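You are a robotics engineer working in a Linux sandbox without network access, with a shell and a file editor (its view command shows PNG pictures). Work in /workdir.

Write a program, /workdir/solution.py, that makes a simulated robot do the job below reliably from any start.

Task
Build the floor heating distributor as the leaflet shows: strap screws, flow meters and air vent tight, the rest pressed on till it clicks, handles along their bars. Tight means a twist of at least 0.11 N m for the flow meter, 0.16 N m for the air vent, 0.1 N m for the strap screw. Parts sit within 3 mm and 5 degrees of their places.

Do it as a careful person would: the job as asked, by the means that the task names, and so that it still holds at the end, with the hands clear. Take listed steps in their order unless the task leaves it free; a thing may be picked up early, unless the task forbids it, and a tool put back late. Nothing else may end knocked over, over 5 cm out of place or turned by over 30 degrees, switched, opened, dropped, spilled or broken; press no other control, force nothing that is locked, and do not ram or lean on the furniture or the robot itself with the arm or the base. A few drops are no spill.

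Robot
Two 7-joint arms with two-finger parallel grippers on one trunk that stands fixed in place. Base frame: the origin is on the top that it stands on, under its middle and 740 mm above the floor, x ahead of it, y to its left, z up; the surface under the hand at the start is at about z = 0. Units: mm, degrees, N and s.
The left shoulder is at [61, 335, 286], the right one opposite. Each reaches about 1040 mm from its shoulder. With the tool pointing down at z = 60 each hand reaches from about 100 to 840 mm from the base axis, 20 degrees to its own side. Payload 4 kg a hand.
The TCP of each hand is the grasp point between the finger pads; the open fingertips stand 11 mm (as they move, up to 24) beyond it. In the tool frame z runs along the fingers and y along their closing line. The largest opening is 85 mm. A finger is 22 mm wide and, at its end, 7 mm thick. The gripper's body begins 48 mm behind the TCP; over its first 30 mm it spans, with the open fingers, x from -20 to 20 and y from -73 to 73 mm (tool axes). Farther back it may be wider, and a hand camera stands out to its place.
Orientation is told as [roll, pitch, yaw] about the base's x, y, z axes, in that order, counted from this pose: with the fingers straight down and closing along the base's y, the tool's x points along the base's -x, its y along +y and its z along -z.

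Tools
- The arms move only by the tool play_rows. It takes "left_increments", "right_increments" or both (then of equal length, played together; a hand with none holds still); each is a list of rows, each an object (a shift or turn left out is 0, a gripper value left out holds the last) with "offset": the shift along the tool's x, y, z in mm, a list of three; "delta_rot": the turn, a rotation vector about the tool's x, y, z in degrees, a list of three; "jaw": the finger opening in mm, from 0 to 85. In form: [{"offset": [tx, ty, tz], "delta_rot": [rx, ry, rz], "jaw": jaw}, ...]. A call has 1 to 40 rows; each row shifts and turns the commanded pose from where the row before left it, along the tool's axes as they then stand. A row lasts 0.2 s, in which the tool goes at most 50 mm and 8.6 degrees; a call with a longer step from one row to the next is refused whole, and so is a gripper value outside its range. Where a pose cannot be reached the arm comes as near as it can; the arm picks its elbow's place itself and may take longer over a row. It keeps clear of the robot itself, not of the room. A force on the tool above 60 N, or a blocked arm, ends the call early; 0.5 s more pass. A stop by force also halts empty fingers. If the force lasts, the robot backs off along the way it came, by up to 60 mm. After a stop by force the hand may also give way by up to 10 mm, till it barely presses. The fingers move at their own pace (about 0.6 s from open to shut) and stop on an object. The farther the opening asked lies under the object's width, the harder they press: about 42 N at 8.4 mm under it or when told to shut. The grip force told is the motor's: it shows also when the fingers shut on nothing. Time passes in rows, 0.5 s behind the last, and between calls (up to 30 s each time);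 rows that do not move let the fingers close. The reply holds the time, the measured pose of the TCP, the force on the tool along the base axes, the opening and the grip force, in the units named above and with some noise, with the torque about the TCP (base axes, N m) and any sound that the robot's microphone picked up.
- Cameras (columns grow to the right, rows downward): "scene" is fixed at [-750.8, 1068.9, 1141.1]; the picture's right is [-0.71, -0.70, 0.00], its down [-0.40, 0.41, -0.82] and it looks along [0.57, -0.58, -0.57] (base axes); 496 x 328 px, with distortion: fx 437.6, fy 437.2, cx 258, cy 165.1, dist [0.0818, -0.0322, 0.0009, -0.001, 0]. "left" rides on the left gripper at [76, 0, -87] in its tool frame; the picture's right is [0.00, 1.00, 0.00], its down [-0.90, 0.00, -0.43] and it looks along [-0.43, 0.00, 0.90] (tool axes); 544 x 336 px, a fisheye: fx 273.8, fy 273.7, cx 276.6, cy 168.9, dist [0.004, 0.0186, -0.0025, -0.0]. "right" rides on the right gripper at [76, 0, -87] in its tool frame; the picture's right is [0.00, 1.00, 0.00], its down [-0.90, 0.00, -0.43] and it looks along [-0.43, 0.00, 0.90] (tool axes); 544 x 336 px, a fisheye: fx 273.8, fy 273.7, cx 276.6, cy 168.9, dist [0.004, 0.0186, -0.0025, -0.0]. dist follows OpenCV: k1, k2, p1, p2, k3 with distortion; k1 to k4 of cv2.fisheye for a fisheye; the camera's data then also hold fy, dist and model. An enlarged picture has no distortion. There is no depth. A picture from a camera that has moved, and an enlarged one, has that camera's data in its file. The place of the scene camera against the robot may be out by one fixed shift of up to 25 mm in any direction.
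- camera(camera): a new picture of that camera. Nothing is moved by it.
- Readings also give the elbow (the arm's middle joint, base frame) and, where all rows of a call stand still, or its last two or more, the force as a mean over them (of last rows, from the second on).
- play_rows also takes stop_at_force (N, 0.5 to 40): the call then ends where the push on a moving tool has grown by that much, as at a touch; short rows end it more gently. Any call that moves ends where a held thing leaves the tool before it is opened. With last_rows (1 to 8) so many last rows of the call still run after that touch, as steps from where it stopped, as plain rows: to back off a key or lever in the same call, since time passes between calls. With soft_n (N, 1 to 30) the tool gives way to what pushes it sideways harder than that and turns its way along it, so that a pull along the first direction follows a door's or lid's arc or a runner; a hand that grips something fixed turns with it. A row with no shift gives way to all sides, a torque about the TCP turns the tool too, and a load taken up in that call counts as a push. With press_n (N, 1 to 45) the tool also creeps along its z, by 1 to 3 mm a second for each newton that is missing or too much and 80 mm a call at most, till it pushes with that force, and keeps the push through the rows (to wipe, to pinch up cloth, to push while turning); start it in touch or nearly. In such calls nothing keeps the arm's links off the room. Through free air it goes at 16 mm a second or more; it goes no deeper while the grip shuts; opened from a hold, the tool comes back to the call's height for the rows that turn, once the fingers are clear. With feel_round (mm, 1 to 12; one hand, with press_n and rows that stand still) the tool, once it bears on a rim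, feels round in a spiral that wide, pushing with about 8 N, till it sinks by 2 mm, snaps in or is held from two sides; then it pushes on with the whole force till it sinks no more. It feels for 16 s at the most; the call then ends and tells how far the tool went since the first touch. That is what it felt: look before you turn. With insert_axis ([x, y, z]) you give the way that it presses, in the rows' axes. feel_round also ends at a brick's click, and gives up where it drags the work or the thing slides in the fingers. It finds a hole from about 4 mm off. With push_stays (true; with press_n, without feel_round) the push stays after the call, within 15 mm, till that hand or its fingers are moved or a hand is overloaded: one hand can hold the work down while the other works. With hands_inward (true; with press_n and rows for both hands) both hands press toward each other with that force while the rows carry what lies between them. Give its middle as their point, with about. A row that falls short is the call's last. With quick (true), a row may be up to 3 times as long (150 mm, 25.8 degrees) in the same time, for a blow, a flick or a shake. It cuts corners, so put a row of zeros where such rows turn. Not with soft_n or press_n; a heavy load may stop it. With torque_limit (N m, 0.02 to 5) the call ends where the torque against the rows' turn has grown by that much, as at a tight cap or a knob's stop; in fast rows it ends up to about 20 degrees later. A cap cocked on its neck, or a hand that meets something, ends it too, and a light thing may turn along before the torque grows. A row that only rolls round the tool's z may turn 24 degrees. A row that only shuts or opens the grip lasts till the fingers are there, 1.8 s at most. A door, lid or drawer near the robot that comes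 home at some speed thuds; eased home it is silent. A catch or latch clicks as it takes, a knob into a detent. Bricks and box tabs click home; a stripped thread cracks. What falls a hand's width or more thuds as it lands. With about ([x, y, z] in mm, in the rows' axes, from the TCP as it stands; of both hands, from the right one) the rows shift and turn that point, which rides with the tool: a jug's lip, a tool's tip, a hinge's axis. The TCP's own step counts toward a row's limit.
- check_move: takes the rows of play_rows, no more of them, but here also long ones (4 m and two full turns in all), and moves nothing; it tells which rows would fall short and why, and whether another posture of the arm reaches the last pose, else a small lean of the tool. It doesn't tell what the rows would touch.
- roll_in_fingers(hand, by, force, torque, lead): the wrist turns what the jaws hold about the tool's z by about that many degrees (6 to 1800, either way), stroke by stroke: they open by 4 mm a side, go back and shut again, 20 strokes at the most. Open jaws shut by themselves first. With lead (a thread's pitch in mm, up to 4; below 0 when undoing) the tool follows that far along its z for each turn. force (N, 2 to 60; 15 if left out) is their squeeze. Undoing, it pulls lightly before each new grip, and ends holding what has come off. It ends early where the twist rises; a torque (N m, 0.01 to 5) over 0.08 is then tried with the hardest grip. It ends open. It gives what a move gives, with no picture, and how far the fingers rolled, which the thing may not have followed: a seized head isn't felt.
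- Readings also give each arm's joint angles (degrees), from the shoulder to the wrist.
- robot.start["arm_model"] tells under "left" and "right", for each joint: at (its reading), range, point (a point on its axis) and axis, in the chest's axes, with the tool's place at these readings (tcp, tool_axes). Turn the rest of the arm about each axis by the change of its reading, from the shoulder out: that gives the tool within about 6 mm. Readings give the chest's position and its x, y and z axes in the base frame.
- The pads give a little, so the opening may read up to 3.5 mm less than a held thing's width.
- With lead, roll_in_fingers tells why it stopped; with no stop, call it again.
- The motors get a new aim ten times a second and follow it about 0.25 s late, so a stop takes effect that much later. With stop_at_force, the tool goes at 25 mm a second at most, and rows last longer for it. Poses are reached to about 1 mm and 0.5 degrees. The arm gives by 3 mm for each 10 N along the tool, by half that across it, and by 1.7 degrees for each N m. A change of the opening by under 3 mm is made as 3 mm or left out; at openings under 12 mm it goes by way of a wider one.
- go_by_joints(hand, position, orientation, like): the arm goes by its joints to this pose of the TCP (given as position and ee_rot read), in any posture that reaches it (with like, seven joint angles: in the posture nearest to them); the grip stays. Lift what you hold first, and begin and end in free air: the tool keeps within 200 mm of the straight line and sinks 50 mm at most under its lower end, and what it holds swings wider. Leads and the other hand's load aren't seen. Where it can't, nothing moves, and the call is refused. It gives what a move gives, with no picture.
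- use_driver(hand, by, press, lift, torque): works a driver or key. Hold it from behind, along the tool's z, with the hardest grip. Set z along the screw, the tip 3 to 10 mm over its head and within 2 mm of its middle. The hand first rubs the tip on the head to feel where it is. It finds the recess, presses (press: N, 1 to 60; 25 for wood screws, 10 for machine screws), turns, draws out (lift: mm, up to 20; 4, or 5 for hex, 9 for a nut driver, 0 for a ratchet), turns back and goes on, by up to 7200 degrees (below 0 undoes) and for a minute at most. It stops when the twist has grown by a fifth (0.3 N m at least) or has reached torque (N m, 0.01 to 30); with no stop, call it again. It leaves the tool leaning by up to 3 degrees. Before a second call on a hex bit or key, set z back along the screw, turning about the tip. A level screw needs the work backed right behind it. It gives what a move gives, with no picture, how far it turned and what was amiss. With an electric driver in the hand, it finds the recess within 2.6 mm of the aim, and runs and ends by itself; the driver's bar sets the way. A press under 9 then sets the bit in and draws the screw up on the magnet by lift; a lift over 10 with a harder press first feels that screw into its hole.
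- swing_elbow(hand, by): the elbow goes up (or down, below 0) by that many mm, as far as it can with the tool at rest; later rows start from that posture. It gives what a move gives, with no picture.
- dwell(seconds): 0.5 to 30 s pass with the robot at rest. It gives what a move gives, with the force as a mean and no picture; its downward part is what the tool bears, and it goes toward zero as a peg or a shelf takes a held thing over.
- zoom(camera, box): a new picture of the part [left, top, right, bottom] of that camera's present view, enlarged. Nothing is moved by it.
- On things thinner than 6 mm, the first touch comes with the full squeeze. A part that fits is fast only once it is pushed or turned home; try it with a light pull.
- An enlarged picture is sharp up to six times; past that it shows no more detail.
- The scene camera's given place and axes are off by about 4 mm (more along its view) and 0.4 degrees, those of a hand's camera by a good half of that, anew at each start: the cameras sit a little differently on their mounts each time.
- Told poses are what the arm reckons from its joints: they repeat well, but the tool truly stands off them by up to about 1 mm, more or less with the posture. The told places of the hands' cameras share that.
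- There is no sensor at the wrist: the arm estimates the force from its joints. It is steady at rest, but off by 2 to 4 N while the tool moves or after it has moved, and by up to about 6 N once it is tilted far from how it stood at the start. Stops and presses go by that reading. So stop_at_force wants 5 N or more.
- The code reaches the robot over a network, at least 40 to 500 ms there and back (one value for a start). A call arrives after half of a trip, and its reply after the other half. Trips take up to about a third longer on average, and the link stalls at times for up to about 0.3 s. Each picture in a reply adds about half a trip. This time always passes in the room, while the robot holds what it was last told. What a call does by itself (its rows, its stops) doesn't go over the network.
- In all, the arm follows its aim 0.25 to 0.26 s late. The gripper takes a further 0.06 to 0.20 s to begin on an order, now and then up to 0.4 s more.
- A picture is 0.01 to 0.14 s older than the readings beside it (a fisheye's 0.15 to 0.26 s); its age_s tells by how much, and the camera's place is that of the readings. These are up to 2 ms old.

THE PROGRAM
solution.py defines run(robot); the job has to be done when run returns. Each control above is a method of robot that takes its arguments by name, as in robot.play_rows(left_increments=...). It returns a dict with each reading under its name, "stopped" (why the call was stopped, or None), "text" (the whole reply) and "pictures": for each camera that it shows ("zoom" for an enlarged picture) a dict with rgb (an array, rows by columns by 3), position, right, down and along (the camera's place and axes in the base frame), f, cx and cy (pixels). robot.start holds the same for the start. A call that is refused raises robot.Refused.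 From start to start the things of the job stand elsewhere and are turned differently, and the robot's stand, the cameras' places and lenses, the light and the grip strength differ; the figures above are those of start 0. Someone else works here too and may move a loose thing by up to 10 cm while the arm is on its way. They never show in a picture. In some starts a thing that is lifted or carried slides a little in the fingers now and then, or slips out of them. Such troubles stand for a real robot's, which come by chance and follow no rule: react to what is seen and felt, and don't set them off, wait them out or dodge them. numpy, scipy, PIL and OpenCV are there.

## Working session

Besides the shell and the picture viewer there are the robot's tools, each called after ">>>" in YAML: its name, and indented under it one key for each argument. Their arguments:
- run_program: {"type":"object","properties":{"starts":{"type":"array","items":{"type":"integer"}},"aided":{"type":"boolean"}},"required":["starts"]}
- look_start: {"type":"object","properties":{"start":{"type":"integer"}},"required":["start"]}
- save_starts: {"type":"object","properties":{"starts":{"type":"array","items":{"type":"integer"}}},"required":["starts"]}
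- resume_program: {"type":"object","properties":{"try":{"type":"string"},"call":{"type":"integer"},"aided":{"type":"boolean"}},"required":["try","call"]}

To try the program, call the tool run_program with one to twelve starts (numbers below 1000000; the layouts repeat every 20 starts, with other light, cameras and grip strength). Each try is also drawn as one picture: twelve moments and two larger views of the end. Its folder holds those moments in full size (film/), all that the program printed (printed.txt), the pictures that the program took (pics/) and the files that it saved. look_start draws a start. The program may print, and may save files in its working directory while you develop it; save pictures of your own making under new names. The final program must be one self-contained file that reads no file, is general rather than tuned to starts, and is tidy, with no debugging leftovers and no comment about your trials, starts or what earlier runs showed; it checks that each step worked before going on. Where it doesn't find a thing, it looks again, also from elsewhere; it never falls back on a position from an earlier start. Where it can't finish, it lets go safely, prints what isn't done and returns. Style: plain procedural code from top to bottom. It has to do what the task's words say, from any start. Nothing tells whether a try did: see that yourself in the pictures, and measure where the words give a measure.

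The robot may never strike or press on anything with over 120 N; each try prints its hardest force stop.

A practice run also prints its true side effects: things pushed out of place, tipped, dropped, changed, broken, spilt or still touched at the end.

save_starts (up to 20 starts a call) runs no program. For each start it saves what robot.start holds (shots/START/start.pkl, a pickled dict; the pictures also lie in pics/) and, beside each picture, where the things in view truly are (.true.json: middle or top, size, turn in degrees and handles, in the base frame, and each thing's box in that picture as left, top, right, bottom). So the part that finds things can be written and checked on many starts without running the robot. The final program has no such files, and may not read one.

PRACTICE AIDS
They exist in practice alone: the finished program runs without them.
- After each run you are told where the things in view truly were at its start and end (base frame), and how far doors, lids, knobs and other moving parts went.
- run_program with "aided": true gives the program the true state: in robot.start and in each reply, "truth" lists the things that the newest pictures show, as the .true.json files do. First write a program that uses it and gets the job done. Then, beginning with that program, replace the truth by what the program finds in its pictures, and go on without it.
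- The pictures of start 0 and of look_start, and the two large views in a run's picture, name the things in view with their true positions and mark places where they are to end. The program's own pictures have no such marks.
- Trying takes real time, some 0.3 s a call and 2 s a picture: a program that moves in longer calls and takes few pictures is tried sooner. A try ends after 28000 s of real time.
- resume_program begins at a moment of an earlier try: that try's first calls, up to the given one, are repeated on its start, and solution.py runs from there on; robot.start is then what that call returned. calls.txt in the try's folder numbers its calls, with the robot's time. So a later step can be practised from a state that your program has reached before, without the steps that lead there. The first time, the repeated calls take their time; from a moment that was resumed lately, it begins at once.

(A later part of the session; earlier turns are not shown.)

```bash
cd /workdir; cat src/h_handle.py
```

```text
# ---------------------------------------------------------------- picking up, handing over and putting down

def holder(part):
    return next((hand for hand in HANDS if STATE['held'][hand] is part), None)


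def held_pose(hand):
    """Brings the pose of what a hand holds up to date."""
    part = STATE['held'][hand]
    part['pose'] = tool_of(hand) @ part['grasp']
    return part['pose']


def frame_size(part):
    return min(LENGTHS[part['kind']] * 1.15 + 50, 380)


def come_over(hand, low):
    """Travels to a pose straight above a low one, in a posture that can go down to it."""
    way = way_out(airspace(), low, load_skin(hand))
    posture = descent(hand, way)
    if posture is None:
        raise Trouble(f'the {hand} hand cannot reach there')
    travel(hand, way[-1], posture)
    for pose in way[-2:0:-1]:
        move(hand, pose, 10)


def feel_way(hand, goal, force=6, gentle=14):
    """Goes straight to a pose, slowly at the end, and stops at a touch; returns how far it stayed off."""
    way = STATE['aim'][hand][:3, 3] - goal[:3, 3]
    poses, near = [goal], STATE['aim'][hand]
    if np.linalg.norm(way) > gentle:
        near = shift(*unit(way) * gentle) @ goal
        poses = between(STATE['aim'][hand], near, 5) + between(near, goal, 2.01) + poses
    else:
        poses = between(near, goal, 2.01) + poses
    play(hand, poses, stop_at_force=force)
    return (tool_of(hand)[:3, 3] - goal[:3, 3]) @ unit(way)


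def grips(hand, width):
    return max(width - 4.5, 1.5) < opening_of(hand) < width + 3.5


def take(hand, part, width, rough=False):
    """Shuts the fingers on a part that lies between them."""
    set_jaws(hand, 0)
    width = min(opening_of(hand), width) if rough else width
    log('  grip', hand, opening_of(hand), 'of', width, quiet=True)  #dev
    if not grips(hand, width):
        opened = opening_of(hand)
        set_jaws(hand, max(opened, width) + 12)
        raise Trouble(f'the fingers shut to {opened:.0f} mm on the {part["kind"]}')
    STATE['held'] = {other: part if other == hand else None for other in HANDS}
    part.update(grasp=inverse(tool_of(hand)) @ part['pose'], width=width, rough=rough, troubles=0)


def let_go(hand, more=10):
    part = STATE['held'][hand]
    held_pose(hand)
    set_jaws(hand, part['width'] + more)
    STATE['held'][hand] = None


def inspect(hand, part):
    """Close views of a loose part, to which it is fitted: one, or two from other sides once there has been trouble."""
    size, turns = frame_size(part), TURNS + 70 * STATE['troubles']
    set_jaws(hand, 85)
    sides = [((0, 15, -15, 30), turns), ((30, -30, 15, -15), turns + 100)][:1 + bool(STATE['troubles'])]
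    views = [view for side in sides if (view := look_at(hand, middle_of(part), size, 170 + 0.6 * size, *side))]
    if views and measure(part, views) < 0.42:
        forget(part)
        raise Trouble(f'the {part["kind"]} is not where it was')
    return views


def hover(hand, part, pinch):
    """Brings the open fingers close over a part, and returns a view of it from there."""
    set_jaws(hand, pinch['opening'])
    come_over(hand, pinch['tool'])
    above = max(12 - gap(widened(height_map([part]), 30), apply(pinch['tool'], load_skin(hand))), 20)
    low = shift(z=above) @ pinch['tool']
    if tool_of(hand)[2, 3] > low[2, 3] + 25 and feel_way(hand, low, 8, 0) > 5:
        raise Trouble(f'something is in the way to the {part["kind"]}')
    rest(hand, 1)
    return snap(hand, middle_of(part), frame_size(part))


def like_pinch(part, plan):
    """The pinch that stands for a planned one after the part has been measured anew."""
    options = [option for option in pinch_options(part, standing(but=part)) if option['number'] == plan['number']]
    pinch = min(options, key=lambda option: miss(option['tool'], plan['tool']) + option['cost'] / 10, default=None)
    if pinch is None or miss(pinch['tool'], plan['tool']) > 12:
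        part['tried'].pop()
        raise Trouble(f'the {part["kind"]} lies otherwise than thought')
    return pinch


def feel_height(hand, part, pinch, views):
    """Touches a long part with the shut fingers, since pictures tell its height poorly."""
    tool = shift(z=-gap(height_map([part]), apply(pinch['tool'], gripper_skin(0)))) @ pinch['tool']
    clear = shift(z=max(tool_of(hand)[2, 3] - tool[2, 3], 14)) @ tool
    move(hand, clear, jaw=0)
    higher = feel_way(hand, shift(z=-13) @ tool, 5, 22) - 13
    move(hand, clear)
    log('  height', part['kind'], round(higher, 1), quiet=True)  #dev
    if part['kind'] == 'strap' and part['pose'][2, 2] > 0.9 and -12 < higher < -8.5 and middle_of(part)[2] < 14:
        part['pose'] = settled({**part, 'pose': part['pose'] @ shift(z=14.9) @ turn(Y, 180)})
    if higher < -8.5:
        raise Trouble(f'the {part["kind"]} was not felt')
    part['pose'] = shift(z=higher) @ part['pose']
    if abs(higher) > 1.5:
        views = [behind(view, standing(but=part)) for view in views]
        part['pose'] = fit(views, SHAPES[part['kind']], part['pose'], (0, 1, 5), (4, 2, 1))[0]


def pick(part, seat):
    """Looks closely at a loose part and picks it up."""
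    plan = plan_pick(part, seat, standing(but=part))
    views = inspect(use(plan['hand'] if plan else nearer_hand(middle_of(part))), part)
    plan = plan_pick(part, seat, standing(but=part))
    if plan is None:
        raise Trouble(f'there is no room to take the {part["kind"]}')
    hand = use(plan['hand'])
    log('pick', part['kind'], hand, middle_of(part).round(), 'cost %.1f' % plan['cost'], 'tilt %.0f' % angle_between(plan['tool'][:3, 2], -Z), plan['leads on'], plan['number'])  #dev
    part.setdefault('tried', []).append((hand, plan['tool']))
    views.append(hover(hand, part, plan))
    if measure(part, views) < 0.33:
        raise Trouble(f'the {part["kind"]} has moved')
    pinch = like_pinch(part, plan)
    if LENGTHS[part['kind']] > 100 and pinch['direct'] or part['kind'] == 'strap' and part['pose'][2, 2] > 0.9:
        feel_height(hand, part, pinch, views)
        pinch = like_pinch(part, plan)
    move(hand, shift(z=tool_of(hand)[2, 3] - pinch['tool'][2, 3]) @ pinch['tool'], jaw=pinch['opening'], within=1)
    if (left := feel_way(hand, pinch['tool'], 8)) > 2:
        raise Trouble(f'the fingers met something {left:.0f} mm over the {part["kind"]}')
    part['up'] = part['pose'][2, :3].copy()
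    take(hand, part, pinch['width'], pinch['rough'])
    part['grasp'] = centred(pinch['centred'], part['grasp'])
    if 'bar' in part['kind'] and part['width'] < pinch['width'] - 4:
        part['grasp'] = squared(part['grasp'])
    lift(hand)
    part['tried'].pop()


def lift(hand):
    """Lifts a part that has just been pinched, and sets it down again unless it is held well."""
    part, low = STATE['held'][hand], STATE['aim'][hand]
    lay, stopped = part['pose'], play(hand, between(low, shift(z=20) @ low, 4))['stopped']
    stopped = inject(hand) or stopped  #dev
    if not stopped and (grips(hand, part['width']) if part['rough'] else check_hold(hand)):
        return
    if still_holds(hand):
        feel_way(hand, low, 5)
        let_go(hand)
    STATE['held'][hand], part['pose'] = None, lay
    raise Trouble(f'the {part["kind"]} has slipped')


def still_holds(hand):
    """Whether anything is left between the fingers when they shut again."""
    rest(hand, 4, jaw=0)
    return opening_of(hand) > max(0.2 * STATE['held'][hand]['width'], 1.5)


def centred(planned, found):
    """The fingers bring a part to their middle and in line; along the pads it stays as it was found."""
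    return shift(*(found - planned)[:3, 3] * [1, 0, 1]) @ planned


def squared(grasp):
    """A bar that is pinched by two edges turns till its faces lie on the pads."""
    across = grasp[1, :3]
    return grasp @ tipped(max((Y, -Y, Z, -Z), key=lambda face: face @ across), across)


def see_hold(hand, camera):
    """A picture of what a hand holds, taken by either hand's camera."""
    part = STATE['held'][hand]
    held_pose(hand)
    return between_fingers(snap(camera, middle_of(part), frame_size(part)))


def shows_enough(view, part):
    """Whether the fingers leave enough of a part in sight to measure it."""
    return len(edge_search(view, SHAPES[part['kind']], part['pose'], 1, 400)['points']) > 70


def check_hold(hand):
    """Measures how a hand holds its part; returns whether it is seen to be held much as it was."""
    part = STATE['held'][hand]
    rest(hand, 1)
    if not grips(hand, part['width']):
        return False
    view, shape, tool = see_hold(hand, hand), SHAPES[part['kind']], tool_of(hand)
    keep_case('h', [view], part, hand=hand)  #dev
    if not shows_enough(view, part):
        return True
    seen, edges = fit([view], shape, part['pose'], (0, 1, 2, 4), (4, 2, 1), tool, spread=(2, 3))
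    motion = [seen @ inverse(part['pose'])]
    moved = np.abs(edge_slopes(view, edge_search(view, shape, part['pose'], 1, 100), motion)).max(initial=0)
    log('  hold', part['kind'], 'moved %.1f edges %.2f' % (moved, edges), 'w', opening_of(hand), change_of(part, seen, tool), off_truth(part)); draw('h_' + part['kind'], view, [part])  #dev
    if moved > 2.5 or edges < (0.3 if 'bar' in part['kind'] else 0.45):
        return remeasure_hold(hand, view)
    part['grasp'] = inverse(tool) @ fit([view], shape, part['pose'], (0, 1, 2), (2, 1), spread=(1.5, 3))[0]
    return True


def measure_hold(hand, views):
    """Finds how a part lies between the pads from views by both cameras; returns whether it is still held well."""
    part, tool = STATE['held'][hand], tool_of(hand)
    keep_case('s', views, part, hand=hand)  #dev
    views = [view for view in views if shows_enough(view, part)] or views
    views = [{**view, 'slack': 0.6 if view['hand'] == hand else 1.3} for view in views]
    free = range(5) if part['kind'] == 'screw' and part['width'] > 8 else (0, 1, 2, 4)
    pinch = shift(z=fingertip(part['width']) - 7)
    slides = ((0, 0, 0), (6, 0, 0), (-6, 0, 0), (0, 0, 12), (0, 0, -12), (0, 6, 0), (0, -6, 0), (0, 14, 0), (0, 24, 0))
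    guesses = [tool @ twisted(pinch, [x, 0, z, 0, tilt, 0]) @ part['grasp'] for x, z, tilt in slides]
    fits = [fit(views, SHAPES[part['kind']], guess, free, (5, 3, 2, 1), tool, spread=(2, 6)) for guess in guesses]
    pose, edges = max(fits, key=lambda fitted: fitted[1] + 0.04 * (fitted is fits[0]))
    log('  both', part['kind'], change_of(part, pose, tool), round(edges, 2), round(fits[0][1], 2), len(views), off_truth({**part, 'pose': pose})); [draw('s_' + part['kind'], v, [{**part, 'pose': pose}]) for v in views]  #dev
    slid = miss(inverse(pose) @ tool @ pinch, inverse(part['grasp']) @ pinch)
    if edges > 0.28:
        part.update(pose=pose, grasp=inverse(tool) @ pose)
    return edges > 0.28 and slid < 8 and grips(hand, part['width'])


def remeasure_hold(hand, view):
    """Measures a hold with the other hand's camera as a second eye."""
    part = STATE['held'][hand]
    side = look_at(OTHER[hand], middle_of(part), frame_size(part) + 20, 280, (55, -55, 40, -40), TURNS[:5])
    well = measure_hold(hand, [view] + ([between_fingers(side)] if side else []))
    park(OTHER[hand])
    return well


def give_up_hold(part):
    """A part that has slid is laid down, to be taken anew."""
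    part['rough'] = True
    raise Trouble(f'the {part["kind"]} has slid in the fingers')


def hand_over(giver, plan):
    """Passes a part to the other hand, which takes it along its axis."""
    taker, part, hold = OTHER[giver], STATE['held'][giver], plan['hold']
    tool, giver_posture, taker_posture = plan['meeting']
    park(taker)
    travel(giver, tool, giver_posture)
    set_jaws(taker, plan['width'] + 12)
    travel(taker, held_pose(giver) @ hold @ shift(z=-130), taker_posture)
    move(taker, part['pose'] @ hold @ shift(z=-42))
    rest(taker, 1)
    views = [see_hold(giver, camera) for camera in (giver, taker)]
    if not (measure_hold(giver, views) and grippers_clear(part['width'], plan['width'], part['grasp'] @ hold)):
        give_up_hold(part)
    part['pose'] = fit(views[1:], SHAPES[part['kind']], part['pose'], (0, 1, 2), (2.5, 1.5), spread=(1, 1))[0]
    move(taker, part['pose'] @ hold @ shift(z=-42), within=1)
    if feel_way(taker, part['pose'] @ hold, 7, 8) > 2:
        raise Trouble(f'the {taker} hand met something at the handover')
    giver_width = part['width']
    take(taker, part, plan['width'])
    part.update(grasp=centred(inverse(hold), part['grasp']), up=Z)
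    set_jaws(giver, giver_width + 12)
    move(giver, STATE['aim'][giver] @ shift(z=-50), 25, jaw=giver_width + 12)
    set_jaws(giver, 85)
    well = measure_hold(taker, [see_hold(taker, camera) for camera in HANDS])
    move(giver, STATE['aim'][giver] @ shift(z=-80), 25)
    park(giver)
    if not well:
        give_up_hold(part)


def put_aside(hand):
    """Lays what a hand holds on a free spot."""
    tool = plan_spot(use(hand), STATE['held'][hand])
    log('aside', STATE['held'][hand]['kind'], tool[:3, 3].round())  #dev
    come_over(hand, tool)
    feel_way(hand, shift(z=-0.5) @ tool, 5)
    part = STATE['held'][hand]
    let_go(hand)
    part['pose'] = settled(part)
    back_out(hand, airspace())


def recover():
    """After a trouble: notes what has been lost, and gets the hands up and apart."""
    for hand in HANDS:
        part = STATE['held'][hand]
        if part and still_holds(hand):
            part['troubles'] += 1
            if not grips(hand, part['width']):
                part.update(width=opening_of(hand), rough=True)
        elif part:
            held_pose(hand)
            STATE['held'][hand] = None
            forget(part)
    if ball_gap(*(skeleton(hand, joints_of(hand)) for hand in HANDS)) < 30:
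        for hand in HANDS:
            if not STATE['held'][hand]:
                move(hand, STATE['aim'][hand] @ shift(z=-130), 25)
    for hand in HANDS:
        back_out(hand, airspace())
```

```bash
cd /workdir; cat src/i_fit.py src/z_run.py
```

```text
# ---------------------------------------------------------------- fitting a part

# How far above its final place a part comes to rest before it is pressed or screwed home, and from how far above
# that it cannot miss its seat any more.
SEATING = {'flow bar': (0, 4), 'return bar': (0, 4), 'strap': (0, 1.1), 'screw': (6.2, 2.7), 'flow meter': (5.8, 1.8),
           'lock ring': (2, 2), 'actuator': (1.2, 2), 'thermometer': (5.6, 1.8), 'air vent': (5.6, 1.8), 'cap': (1.8, 2.5),
           'red handle': (1.5, 3.5), 'blue handle': (1.5, 3.5)}
# The twist that counts as tight, and how high above the part's foot the fingertips work when it is home.
TIGHT = {'screw': (0.1, 17.6), 'flow meter': (0.11, 33), 'air vent': (0.16, 30)}
UNLATCHED = ('flow bar', 'return bar', 'strap')


def leaflet_seats(plate):
    """The leaflet's steps in their order: each part's kind, the seat of what carries it, and its pose on that."""
    def seats(kind, hosts, poses):
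        return [{'kind': kind, 'host': host, 'local': pose} for host in hosts for pose in poses]

    base = [{'part': plate}]
    flow = seats('flow bar', base, [shift(52, 0, 59.5) @ turn(Z, -90)])
    back = seats('return bar', base, [shift(-52, 0, 59.5) @ turn(Z, -90)])
    straps = seats('strap', base, [shift(0, y, 64.9) @ turn(Z, 90) for y in (-92, 92)])
    meters = seats('flow meter', flow, [shift(x, 0, 16.3) for x in (-50, 0, 50)])
    vent = seats('air vent', flow, [shift(128, 0, 16.1)])
    bars = sorted(flow + back, key=lambda seat: min(
        [abs(middle_of(bar)[1] - plate['pose'][1, 3]) for bar in things_of(seat['kind'])], default=999))
    return (bars + straps + seats('screw', straps, [shift(z=-1.4)]) + meters + seats('lock ring', meters, [shift(z=12.5)])
            + seats('actuator', back, [shift(x, 0, 16.1) for x in (-50, 0, 50)])
            + seats('thermometer', back, [shift(128, 0, 15.3)]) + vent + seats('cap', vent, [shift(z=47)])
            + seats('blue handle', back, [shift(-142, 0, 25)]) + seats('red handle', flow, [shift(-142, 0, 25)]))


def press(hand, force, aside=np.zeros(3), **options):
    """Pushes straight down for a while, shifting aside or feeling round if told to; returns the tool's height."""
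    shares = np.zeros(4) if options else np.minimum(np.arange(1, 15) / 6, 1)
    reply = play(hand, [STATE['aim'][hand] @ shift(*aside * share) for share in shares], press_n=force,
                 insert_axis=(-tool_of(hand)[2, :3]).tolist(), **options)
    tool = tool_of(hand)
    for _ in range(5):
        STATE['aim'][hand] = shift(z=-0.3 * max(reply[hand + '_ft_force'][2] - 3, 0)) @ tool
        reply = play(hand, [tool] * 2)
        if reply[hand + '_ft_force'][2] < 8:
            break
    return tool[2, 3]


def look_at_seat(hand, seat):
    """From just above a seat, measures where the thing that carries it is."""
    host, part = seat['host']['part'], STATE['held'][hand]
    held_pose(hand)
    spots = [[x, 0, 0] for x in (-92, 92)] if 'bar' in part['kind'] else [[0, 0, 10]]
    views = [behind(snap(hand, apply(place_of(seat), spot), 190 if host['kind'] == 'plate' else 120),
                    standing(but=host) + [part]) for spot in spots]
    keep_case('t', views, host, hand=hand)  #dev
    pose, edges = fit(views, SHAPES[host['kind']], host['pose'], (0, 1), (2.5, 1.5, 1), count=1200)
    log('  host', host['kind'], (pose - host['pose'])[:2, 3].round(1), round(edges, 2), quiet=True); draw('t_' + part['kind'], views[0], [part, {**host, 'pose': pose}])  #dev
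    if edges > 0.25 and miss(pose, host['pose']) < 4:
        host['pose'] = pose


def hook_on(hand, place, side):
    """Hooks a strap's nearer leg over one bar and swings the other down; returns the pose that it is to end in."""
    grasp = STATE['held'][hand]['grasp']
    near = np.sign(apply(inverse(grasp), 20 * Z)[1])
    outward, toe = np.sign(side @ place[:3, 0]), shift(y=near * 69.7)

    def tool(out, along, up, tilt):
        return place @ shift(outward * out, near * along, up) @ toe @ turn(X, -near * tilt) @ inverse(grasp @ toe)

    move(hand, tool(1.6, 3.5, 16, 5), within=0.8)
    if feel_way(hand, tool(1.6, 3.5, 3, 5), 5) > 3:
        raise Trouble('the strap did not go onto its seat')
    play(hand, between(STATE['aim'][hand], tool(1.6, -5, 3, 5), 0.7), stop_at_force=11)
    along = near * apply(inverse(place) @ held_pose(hand), toe[:3, 3])[1] - 69.7
    log('  hook', round(along, 1), STATE['reading'][hand + '_ft_force'], (inverse(place) @ held_pose(hand) @ toe)[:3, 3].round(1))  #dev
    along = float(np.clip(along, -3.5, 1))
    play(hand, [tool(0.9, along + 0.1, 3, tilt) for tilt in (5, 4, 3, 2)] + [tool(0.3, along + 0.3, 3, tilt) for tilt in (1, 0)])
    return tool(0.1, along + 0.7, 0, 0)


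def peck(hand, goal, toward, engaged):
    """Lifts a screw a little and sets it down again, round about, till it drops into its thread."""
    for k in range(12):
        aside = shift(*(0.9 if k < 6 else 1.6) * turn(Z, heading(toward) + 60 * k + 30 * (k > 5))[:3, 0]) @ goal
        play(hand, [shift(z=tool_of(hand)[2, 3] + 1.5 - goal[2, 3]) @ aside] * 2)
        left = feel_way(hand, shift(z=-3) @ aside, 5) - 3
        log('  peck', k, round(heading(toward)), (tool_of(hand) - goal)[:3, 3].round(1), quiet=True)  #dev
        if left < engaged:
            break
    return left


def set_on(hand, seat, spin):
    """Lowers the held part onto its seat, feeling for it where need be; a push fit is pushed in at once."""
    part = STATE['held'][hand]
    kind, (proud, engaged) = part['kind'], SEATING[part['kind']]
    come_over(use(hand), shift(z=proud) @ place_of(seat) @ turn(Z, spin) @ inverse(part['grasp']))
    planned = part['grasp']
    if not check_hold(hand):
        give_up_hold(part)
    if miss(planned, part['grasp']) > 2.5 and plan_seating(hand, part, seat) != spin:
        return
    look_at_seat(hand, seat)
    goal = shift(z=proud) @ place_of(seat) @ turn(Z, spin) @ inverse(part['grasp'])
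    if kind == 'strap':
        goal = hook_on(hand, place_of(seat) @ turn(Z, spin), (place_of(seat) - seat['host']['part']['pose'])[:3, 3])
    else:
        above = 8 - gap(widened(height_map(standing()), 4), apply(goal, load_skin(hand)))
        move(hand, shift(z=max(above, 0)) @ goal, within=0.8)
    snaps = STATE['snaps']
    left = feel_way(hand, shift(z=-3) @ goal, 5, 18) - 3
    log('  down', kind, (tool_of(hand) - goal)[:3, 3].round(1))  #dev
    if left > engaged and kind == 'screw':
        left = peck(hand, goal, (place_of(seat['host']) - place_of(seat))[:3, 3], engaged)
    elif left > engaged:
        left = press(hand, 10 if kind in UNLATCHED else 7, feel_round=2 if kind == 'strap' else 4) - goal[2, 3]
        log('  felt', kind, (tool_of(hand) - goal)[:3, 3].round(1))  #dev
    if left > engaged and 'bar' in kind:
        left = press(hand, 10, aside=apply(inverse(tool_of(hand)), goal[:3, 3]) * Y) - goal[2, 3]
        log('  centred', kind, (tool_of(hand) - goal)[:3, 3].round(1))  #dev
    if left > engaged + 1.2 or not grips(hand, part['width']):
        back_out(hand, airspace())
        if not (grips(hand, part['width']) and remeasure_hold(hand, see_hold(hand, hand))):
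            give_up_hold(part)
        raise Trouble(f'the {kind} did not go onto its seat')
    if kind not in TIGHT and kind not in UNLATCHED:
        press(hand, 28)
        log('  pushed', kind, (tool_of(hand) - goal)[:3, 3].round(1))  #dev
    let_go(hand, 8)
    part.update(seat=seat, pose=place_of(seat) @ turn(Z, spin))
    seat.update(part=part, hand=hand, tool=goal, snaps=snaps)


def upright_tool(hand, seat):
    """The tool pointing down along the seat's axis, turned as it is, with its middle on the seat."""
    return frame(place_of(seat)[:3, 3], -place_of(seat)[:3, 2], tool_of(hand)[:3, 1])


def touch_top(hand, seat, force=0):
    """Feels the top of a seated part with the fingertips, and may press it; returns how far it stands proud."""
    part, tool = seat['part'], upright_tool(hand, seat)
    opening = 21 if part['kind'] == 'lock ring' else 0
    tool = shift(z=-gap(height_map([part]), apply(tool, gripper_skin(opening)))) @ tool
    clear = shift(z=SEATING[part['kind']][0] + 7) @ tool
    move(hand, shift(z=clear[2, 3] - tool_of(hand)[2, 3]) @ STATE['aim'][hand])
    move(hand, clear, jaw=opening)
    set_jaws(hand, opening)
    proud = feel_way(hand, shift(z=-4) @ tool, 5, 20) - 4
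    if force and proud > -3:
        proud = press(hand, force) - tool[2, 3]
    move(hand, clear)
    log('  top', part['kind'], round(proud, 1), 'force', force, 'snapped', STATE['snaps'] > seat['snaps'], quiet=True)  #dev
    return proud


def press_home(hand, seat):
    """Presses a part from above unless it has clicked already; returns how far it stands proud in the end."""
    for attempt in range(3):
        pushed = seat['kind'] in UNLATCHED or STATE['snaps'] == seat['snaps'] or attempt
        proud = touch_top(hand, seat, 45 if pushed else 0)
        seat['slack'] = seat['kind'] not in UNLATCHED and STATE['snaps'] == seat['snaps']
        if proud < -3.5 or proud < 1.4 and not seat['slack']:
            break
    return proud


def roll_tight(hand, seat, level):
    """Rolls a part with the tool at this level till the twist stops it twice running; returns whether it does."""
    stopped = False
    for _ in range(12):
        tool = upright_tool(hand, seat)
        move(hand, shift(z=level - tool[2, 3]) @ tool, within=0.4)
        z0 = tool_of(hand)[2, 3]  #dev
        reply = call('roll_in_fingers', hand=hand, by=200 if stopped else 720, force=30, lead=0.05,
                     torque=1.5 * TIGHT[seat['kind']][0])
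        log('  roll', round(z0 - level, 1), (tool_of(hand) - shift(z=level - tool[2, 3]) @ tool)[:3, 3].round(1), round(angle_between(tool_of(hand)[:3, 2], -Z), 1), opening_of(hand), quiet=True)  #dev
        STATE['aim'][hand] = tool_of(hand)
        again, stopped = stopped, 'torque asked for' in reply['text'] or 'too hard' in reply['text']
        if again and stopped and (abs(reply.get('fingers rolled', 0)) < 25 or 'too hard' in reply['text']):
            return True
        if 'nothing' in reply['text']:
            break
    return False


def screw_home(hand, seat):
    """Screws a part in with the fingers; returns how far it stands proud in the end."""
    kind, width = seat['kind'], PINCHES[seat['kind']][0][2]
    for attempt in range(4):
        tool = shift(z=TIGHT[kind][1] + fingertip(width)) @ upright_tool(hand, seat)
        set_jaws(hand, width + 8)
        move(hand, tool, 10, within=0.8)
        level = tool[2, 3]
        if kind == 'screw':
            level += feel_way(hand, shift(z=-4) @ tool, 5) - 4 + 0.7 - 0.2 * attempt
            log('  floor', round(level - tool[2, 3], 1), quiet=True)  #dev
        seat['slack'] = not roll_tight(hand, seat, level)
        proud = touch_top(hand, seat)
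        if proud < -2 or proud > 13 or proud < 1.6 and not seat['slack']:
            break
    return proud


# ---------------------------------------------------------------- the job

def loose_parts(*kinds):
    return [thing for thing in standing() if thing['kind'] in (kinds or COUNTS) and not thing.get('seat')]


def distance(a, b):
    """The gap between two things."""
    a, b = (apply(thing['pose'], SKINS[thing['kind']][::4]) for thing in (a, b))
    return cKDTree(a).query(b)[0].min()


def in_the_way(part, seat):
    """A loose part that lies where this one is to go, or that could not be taken any more once it is there."""
    fitted = {'kind': seat['kind'], 'pose': place_of(seat)}
    for other in loose_parts():
        rest_of = [thing for thing in standing(but=other) if thing is not part]
        apart = distance(other, fitted)
        if other is not part and (apart < 15 or apart < 90 and not plan_pick(other, None, rest_of + [fitted])):
            if plan_pick(other, None, standing(but=other)):
                return other
    return None


def choose(seat):
    """The part to pick up next: one for the seat, or one that has to be moved aside first."""
    kind = seat['kind']
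    while STATE['lost']:
        search(*STATE['lost'].pop())
    if not loose_parts(kind):
        search(kind)
    parts = sorted(loose_parts(kind), key=lambda part: np.linalg.norm(middle_of(part) - place_of(seat)[:3, 3]))
    for part in parts:
        if plan_pick(part, None, standing(but=part)):
            return in_the_way(part, seat) or part
    neighbours = sorted(loose_parts(), key=lambda other: distance(other, parts[0]))[1:]
    return next((other for other in neighbours if distance(other, parts[0]) < 60
                 and plan_pick(other, None, standing(but=other))), parts[0])


def make_fast(seat):
    """Screws or presses home the part that has been set on a seat; one that will not go counts as loose again."""
    hand = use(seat['hand'])
    if np.linalg.norm((tool_of(hand) - seat['tool'])[:3, 3]) > 25:
        come_over(hand, seat['tool'])
    proud = (screw_home if seat['kind'] in TIGHT else press_home)(hand, seat)
    gone = proud < (-2 if seat['kind'] == 'screw' else -3.5)
    seat['done'] = not gone and proud < 1.6
    if not seat['done']:
        part = seat.pop('part')
        part['seat'] = None
        if gone:
            forget(part)
        raise Trouble(f'the {seat["kind"]} is not home')


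def advance(seat):
    """Does the next thing that brings a part nearer to being home on this seat."""
    hand = next((hand for hand in HANDS if STATE['held'][hand]), None)
    part = STATE['held'].get(hand)
    if seat.get('part'):
        make_fast(seat)
    elif part is None:
        part = choose(seat)
        pick(part, seat if part['kind'] == seat['kind'] else None)
    elif part['kind'] != seat['kind'] or part['rough'] or part['troubles'] > 2:
        put_aside(hand)
    elif (spin := plan_seating(hand, part, seat)) is not None:
        set_on(hand, seat, spin)
    elif (plan := plan_handover(hand, part, seat)):
        hand_over(hand, plan)
    else:
        put_aside(hand)


def install(seat):
    """Fits one part, starting over from where things stand after each trouble."""
    STATE['troubles'] = 0
    for _ in range(60):
        try:
            advance(seat)
        except Trouble as trouble:
            print(f'{trouble}; trying again')
            log('trouble', trouble, quiet=True)  #dev
            STATE['troubles'] += 6 if 'was found' in str(trouble) else 1
            if STATE['troubles'] > 16:
                raise
            recover()
        if seat.get('done'):
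            seat.pop('maps', None)
            log('done', seat['kind'], quiet=True)  #dev
            return
    raise Trouble(f'the {seat["kind"]} could not be brought to its seat')


def finish():
    """Lays down whatever is still held, and takes the hands away."""
    for step in [recover] + [functools.partial(action, hand) for action in (put_down_if_held, park) for hand in HANDS]:
        try:
            step()
        except Trouble as trouble:
            print(trouble)


def put_down_if_held(hand):
    if STATE['held'][hand]:
        put_aside(hand)


def run(robot):
    seats = []
    try:
        wake(robot)
        seats = leaflet_seats(survey())
        for seat in seats:
            install(seat)
    except Trouble as trouble:
        print(f'stopping, since {trouble}')
    finish()
    left = [seat['kind'] for seat in seats if not seat.get('done') or seat['slack']] if seats else ['everything']
    print('not done: ' + ', '.join(left) if left else 'the distributor is built')
    log('end')  #dev
```

```bash
cd /workdir; cat src/d_move.py src/c_arm.py
```

```text
# ---------------------------------------------------------------- what stands in the way

MAP_CORNER, MAP_SIZE = np.array([-450, -1050]), np.array([1500, 2100])
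ROBOT_FEET = [lathe([(0, 51), (55, 51)], 'black', 16), box((-170, 77), (-29, 29), (85, 103), 'black')] + [
    lathe([(0, 50), (340, 50)], 'white', 12, shift(60, y)) for y in (-330, 330)]
ROBOT_POST = piece([(x, y, z) for x, z in ((30, 0), (30, 110), (-300, 900), (-450, 0)) for y in (-26, 26)], 'black')


def height_map(things):
    """The height of the highest thing over each square millimetre of the table."""
    heights = np.zeros(MAP_SIZE, np.float32)
    for shape, pose in [(ROBOT_FEET + [ROBOT_POST], np.eye(4))] + [(SHAPES[t['kind']], t['pose']) for t in things]:
        for p in shape:
            corners, planes = apply(pose, p['corners']), p['planes'] @ inverse(pose)
            cells = np.clip((corners[:, :2] - MAP_CORNER).round().astype(np.int32), 0, MAP_SIZE - 1)
            low, high = cells.min(0), cells.max(0) + 1
            inside = cv2.fillConvexPoly(np.zeros(high - low, np.uint8), cv2.convexHull((cells - low)[:, ::-1].copy()), 1)
            x, y = np.ogrid[low[0]:high[0], low[1]:high[1]]
            top = np.full(inside.shape, corners[:, 2].max())
            for a, b, c, d in planes[planes[:, 2] > 0.3]:
                top = np.minimum(top, -(a * (x + MAP_CORNER[0]) + b * (y + MAP_CORNER[1]) + d) / c)
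            heights[x, y] = np.maximum(heights[x, y], top * inside)
    return heights


def widened(heights, margin):
    """The map with everything grown sideways by a margin."""
    return cv2.dilate(heights, np.ones((2 * margin + 1,) * 2, np.uint8))


def airspace():
    """The map that a travelling hand has to stay above."""
    return np.maximum(widened(height_map(standing()), 14) + 14, 42)


def gap(heights, points):
    """How far the lowest of the points is above the map."""
    cells = np.clip((points[:, :2] - MAP_CORNER).round().astype(int), 0, MAP_SIZE - 1)
    return (points[:, 2] - heights[cells[:, 0], cells[:, 1]]).min()


def standing(but=None):
    """All known things that are in no hand."""
    return [t for t in STATE['things'] if t is not but and not any(t is held for held in STATE['held'].values())]


def load_skin(hand):
    """Points on a gripper and on what it holds, in the tool's frame; what is held anyhow may hang lower."""
    held, points = STATE['held'][hand], gripper_skin(round(opening_of(hand)))
    if held is None:
        return points
    load = apply(held['grasp'], SKINS[held['kind']])
    return np.r_[points, load, load[::3] + [0, 0, 25 * held['rough']]]


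def skeleton(hand, joints):
    """Balls (x, y, z, radius) that fill an arm: ten in the upper arm, ten in the forearm, the rest in the hand."""
    pose, points, _ = arm_pose(hand, joints)
    hand_balls = np.r_[np.linspace([0, 0, -280, 50], [0, 0, -100, 50], 6),
                       [[0, 40, -65, 40], [0, -40, -65, 40], [0, 35, -10, 35], [0, -35, -10, 35], [65, 0, -125, 50]]]
    held = STATE['held'][hand]
    if held and LENGTHS[held['kind']] > 100:
        hand_balls = np.r_[hand_balls, [[*p, 15] for p in apply(held['grasp'], SKINS[held['kind']][::25])]]
    links = np.r_[np.linspace(points[1], points[3], 10), np.linspace(points[3], points[5], 10)]
    return np.r_[np.c_[links, np.full(20, 55.0)], np.c_[apply(pose, hand_balls[:, :3]), hand_balls[:, 3]]]


def ball_gap(a, b):
    return (np.linalg.norm(a[:, None, :3] - b[:, :3], axis=2) - a[:, None, 3] - b[:, 3]).min()


def arms_clear(hand, joints, other_balls, room=25):
    """Whether a hand is clear of its own upper arm, and the whole arm of the other one."""
    balls = skeleton(hand, joints)
    return ball_gap(balls[22:], balls[:8]) > room - 20 and ball_gap(balls, other_balls) > room


def free_posture(hand, joints, heights, points):
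    """Whether the hand is above the map and the arms are clear."""
    return (gap(heights, apply(arm_pose(hand, joints)[0], points)) > 0
            and arms_clear(hand, joints, skeleton(OTHER[hand], joints_of(OTHER[hand]))))


# ---------------------------------------------------------------- moving the arms

def call(control, **arguments):
    """Uses one of the robot's controls and keeps its readings."""
    try:
        reply = getattr(STATE['robot'], control)(**arguments)
    except STATE['robot'].Refused as refusal:
        raise Trouble(f'{control} was refused: {refusal}') from None
    STATE['reading'] = {**STATE['reading'], **reply}
    STATE['snaps'] += any('heard' in line and ('snap' in line or 'click' in line) for line in reply['text'].splitlines())
    log_call(control, arguments, reply)  #dev
    return reply


def tool_of(hand):
    pose = shift(*STATE['reading'][hand + '_position'])
    pose[:3, :3] = Rotation.from_euler('xyz', STATE['reading'][hand + '_ee_rot'], degrees=True).as_matrix()
    return pose @ DOWN


def joints_of(hand):
    return np.array(STATE['reading'][hand + '_joint angles'], float)


def opening_of(hand):
    return float(np.clip(STATE['reading'][hand + '_grip_width'], 0, 85))


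def miss(a, b):
    """How far apart two poses are, in mm or degrees, whichever is more."""
    return max(np.linalg.norm(a[:3, 3] - b[:3, 3]), np.linalg.norm(rotvec(inverse(a) @ b)))


def play(hand, poses, jaw=None, **options):
    """Runs rows through these poses; the reply is that of the last call."""
    for first in range(0, len(poses), 40):
        rows = []
        for pose in poses[first:first + 40]:
            step = inverse(STATE['aim'][hand]) @ pose
            rows.append({'offset': step[:3, 3].tolist(), 'delta_rot': rotvec(step).tolist()})
            rows[-1].update({} if jaw is None else {'jaw': float(np.clip(jaw, 0, 85))})
            STATE['aim'][hand] = pose
        reply = call('play_rows', **{hand + '_increments': rows}, **options)
        if reply['stopped']:
            STATE['aim'][hand] = tool_of(hand)
            break
    return reply


def rest(hand, rows=2, **options):
    return play(hand, [STATE['aim'][hand]] * rows, **options)


def set_jaws(hand, opening):
    """Opens or shuts the fingers; returns the opening that they reach."""
    play(hand, [STATE['aim'][hand]], opening)
    return opening_of(hand)


def mind_stop(hand, reply):
    """Raises a trouble if a call was stopped, unless only because an empty hand came off something."""
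    if reply['stopped'] and (STATE['held'][hand] or 'left the tool' not in reply['stopped']):
        raise Trouble(f'the {hand} hand was {reply["stopped"]}')


def move(hand, goal, step=40.0, jaw=None, within=3.0):
    """Goes straight to a pose in free air, and corrects what the tool misses it by."""
    for attempt in range(5):
        mind_stop(hand, play(hand, between(STATE['aim'][hand], goal, step) + [goal], jaw))
        if miss(tool_of(hand), goal) < (within if attempt < 2 else 3):
            return
        STATE['aim'][hand] = tool_of(hand)
    log('short', hand, (tool_of(hand) - goal)[:3, 3].round(1), miss(tool_of(hand), goal), joints_of(hand), STATE['reading'][hand + '_ft_force'])  #dev
    raise Trouble(f'the {hand} hand fell short')


def shifted(hand, joints, by):
    """The posture with the tool shifted so, or None."""
    pose = arm_pose(hand, joints)[0]
    track = rehearse(hand, joints, between(pose, shift(*by) @ pose))
    return track and track[-1]


def route(hand, last, heights, detours):
    """Postures between which the arm can go by its joints, clear of everything; None if there are none."""
    first, points = joints_of(hand), load_skin(hand)
    stops = [shifted(hand, end, by) for end in (first, last) for by in detours] + [next(postures(hand, HUB[hand]))]
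    stops = np.array([first, last] + [q for q in stops if q is not None and free_posture(hand, q, heights, points)])
    costs = np.abs(stops[:, None] - stops).max(2) + 25

    @functools.cache
    def free(a, b):
        track = np.linspace(stops[a], stops[b], int((costs[a, b] - 25) / 3) + 2)[1:]
        return all(free_posture(hand, joints, heights, points) for joints in track)

    while (before := dijkstra(costs, indices=0, return_predecessors=True)[1])[1] >= 0:
        way = [1]
        while way[0]:
            way.insert(0, before[way[0]])
        blocked = next((leg for leg in zip(way, way[1:]) if not free(*leg)), None)
        if blocked is None:
            return list(stops[way[1:]])
        costs[blocked] = np.inf
    return None


def travel(hand, goal, posture=None):
    """Takes the tool to a pose in free air, by the joints and round all that stands in the way."""
    heights = airspace()
    back_out(hand, heights)
    ends = list(itertools.islice(postures(hand, goal), 3)) if posture is None else [posture]
    way = next(filter(None, (route(hand, last, heights, detours) for detours in DETOURS for last in ends)), None)
    if way is None:
        raise Trouble(f'the {hand} hand has no free way')
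    for last in way:
        first = joints_of(hand)
        steps = np.linspace(first, last, int(np.abs(last - first).max() / 65) + 2)[1:]
        for joints in steps:
            swing(hand, goal if last is way[-1] and np.allclose(joints, last) else arm_pose(hand, joints)[0], joints)
    if miss(tool_of(hand), goal) > 3:
        move(hand, goal)


def swing(hand, goal, joints):
    """One short leg of a journey."""
    orientation = Rotation.from_matrix((goal @ DOWN)[:3, :3]).as_euler('xyz', degrees=True)
    try:
        reply = call('go_by_joints', hand=hand, position=goal[:3, 3].tolist(), orientation=orientation.tolist(),
                     like=joints.tolist())
    except Trouble:
        move(hand, goal)
        return
    STATE['aim'][hand] = tool_of(hand) if reply['stopped'] else goal
    mind_stop(hand, reply)


def way_out(heights, tool, points, spare=0):
    """From a low pose to one above the map: straight up, and then aside if something tall stands close by."""
    def headroom(over, aside):
        return max(20, 6 - gap(over, apply(aside @ tool, points))) + spare

    rise = headroom(heights, np.eye(4))
    if rise < 150 + spare:
        return [tool, shift(z=rise) @ tool]
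    asides = [shift(*reach * turn(Z, yaw)[:2, 0]) for reach in (25, 45) for yaw in range(0, 360, 30)]
    aside = min(asides, key=lambda a: headroom(heights, a) + np.linalg.norm(a[:2, 3]) / 2)
    rise = max(headroom(heights, aside), headroom(heights * (heights < 110), np.eye(4)))
    return [tool, shift(z=rise) @ tool, shift(z=rise) @ aside @ tool]


def back_out(hand, heights):
    """Takes the tool clear of the map, or of the low things on it where it is close beside a column."""
    if gap(heights, apply(tool_of(hand), load_skin(hand))) < 4:
        ways = [way_out(over, STATE['aim'][hand], load_skin(hand)) for over in (heights, heights * (heights < 160))]
        for pose in ways[int(miss(*ways[0][:2]) > 300)][1:]:
            move(hand, pose)


DETOURS = [[(0, 0, 70), (0, 0, 180)], list(itertools.product((-110, 0, 110), (-110, 0, 110), (25, 130)))]
HUB = {hand: shift(360, SIDE[hand] * 330, 360) @ turn(Z, 180) @ DOWN for hand in HANDS}
PARKED = {hand: shift(290, SIDE[hand] * 580, 330) @ turn(Z, 180 + SIDE[hand] * 47) @ DOWN for hand in HANDS}


@functools.cache
def parked_balls(hand):
    return skeleton(hand, next(postures(hand, PARKED[hand])))


def park(hand):
    if miss(tool_of(hand), PARKED[hand]) > 10:
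        travel(hand, PARKED[hand])


def wake(robot):
    """Reads the start, and brings both hands up and apart."""
    start = robot.start
    STATE.update(robot=robot, reading=start, chest=np.array(start['chest position']), model={}, aim={}, snaps=0,
                 held=dict.fromkeys(HANDS), mount={hand: np.eye(4) for hand in HANDS},
                 things=[{'kind': 'unseen', 'pose': np.eye(4)}], lost=[], misses=[], troubles=0)
    for hand in HANDS:
        model = {name: np.array(value, float) for name, value in start['arm_model'][hand].items()}
        model.update(axis=unit(model['axis']), tool=frame(model['tcp'], *model['tool_axes'][:0:-1]))
        STATE['model'][hand], STATE['aim'][hand] = model, tool_of(hand)
    for hand in sorted(HANDS, key=lambda h: -SIDE[h] * tool_of(h)[1, 3]):
        x, y, z = tool_of(hand)[:3, 3]
        move(hand, shift(380 - x, SIDE[hand] * max(0, 250 - SIDE[hand] * y), max(0, 330 - z)) @ tool_of(hand), jaw=85)
    for hand in HANDS:
        park(hand)
        parked_balls(hand)


# ---------------------------------------------------------------- the arms' kinematics

def arm_pose(hand, joints):
    """The tool's pose at these joint angles, and each joint's point and axis."""
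    model = STATE['model'][hand]
    pose, points, axes = shift(*STATE['chest']), [], []
    for point, axis, angle in zip(model['point'], model['axis'], np.radians(joints - model['at'])):
        points.append(pose[:3, :3] @ point + pose[:3, 3])
        axes.append(pose[:3, :3] @ axis)
        step = np.eye(4)
        step[:3, :3] = cv2.Rodrigues(axis * angle)[0]
        step[:3, 3] = point - step[:3, :3] @ point
        pose = pose @ step
    return pose @ model['tool'], np.array(points), np.array(axes)


def follow(hand, joints, goal, steps=3, weights=np.ones(7)):
    """The joint angles that reach the goal with the least change, or None."""
    for _ in range(steps):
        pose, points, axes = arm_pose(hand, joints)
        error = np.r_[(goal[:3, 3] - pose[:3, 3]) / 300, cv2.Rodrigues(goal[:3, :3] @ pose[:3, :3].T)[0].ravel()]
        if np.linalg.norm(error) < 0.002:
            return joints
        jacobian = np.r_[np.cross(axes, pose[:3, 3] - points).T / 300, axes.T] * weights
        change = weights * (jacobian.T @ np.linalg.solve(jacobian @ jacobian.T + 1e-3 * np.eye(6), error))
        joints = joints + np.degrees(change) * min(1, 0.6 / np.abs(change).max())
    return joints if np.linalg.norm(error) < 0.02 else None


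def joint_room(hand, joints):
    """Degrees left to the nearest joint limit; the elbow needs least."""
    low, high = STATE['model'][hand]['range'].T
    return (np.minimum(joints - low, high - joints) * [1, 1, 1, 3, 1.5, 1.5, 0.7]).min()


def wrist_reach(hand, tool):
    """The way from the shoulder to the wrist."""
    return apply(tool, [0, 0, -WRIST]) - STATE['chest'] - STATE['model'][hand]['point'][1]


def postures(hand, goal):
    """Elbow-up postures that reach the goal clear of the joint limits, the plainest first."""
    reach = wrist_reach(hand, goal)
    span = np.linalg.norm(reach)
    if not 255 < span < 722:
        return
    elbow = 180 - np.degrees(np.arccos((UPPER_ARM ** 2 + FOREARM ** 2 - span ** 2) / (2 * UPPER_ARM * FOREARM)))
    lean = angle_between(reach, Z) - np.degrees(np.arcsin(FOREARM * np.sin(np.radians(elbow)) / span))
    for swivel, (roll, bend) in itertools.product((0, 35, -35), ((0, 50), (0, -50), (90, 50), (-90, 50))):
        joints = np.array([-SIDE[hand] * heading(reach), lean, swivel, elbow, roll, bend, 0.0])
        pose, _, axes = arm_pose(hand, joints)
        joints[6] = rotvec(goal @ inverse(pose)) @ axes[6]
        joints = follow(hand, joints, goal, 25, np.array([1, 1, 0, 1, 1, 1, 1.0]))
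        if joints is not None:
            joints = wrap(joints)
            if joint_room(hand, joints) > 10 and abs(joints[4]) < 125 and abs(joints[1]) < 95:
                yield joints


def between(start, goal, step=40.0, turn_step=8.0):
    """Poses along the straight way from one pose to another."""
    tip = np.cross(start[:3, 2], goal[:3, 2])
    tip = unit(tip) * angle_between(start[:3, 2], goal[:3, 2])
    spin = rotvec(inverse(turn(tip, 1) @ start) @ goal)[2]
    way = goal[:3, 3] - start[:3, 3]
    count = int(max(np.linalg.norm(way) / step, np.hypot(np.linalg.norm(tip), spin) / turn_step)) + 1
    poses = []
    for share in np.arange(1, count + 1) / count:
        poses.append(turn(tip, share) @ start @ turn(Z, spin * share))
        poses[-1][:3, 3] = start[:3, 3] + way * share
    return poses


def rehearse(hand, joints, poses, room=6):
    """The joint angles along these poses, or None where a joint would come near its limit."""
    least, track = min(room, joint_room(hand, joints) - 1), []
    for pose in poses:
        joints = follow(hand, joints, pose, 6)
        if joints is None or joint_room(hand, joints) < least:
            return None
        track.append(joints)
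    return track
```

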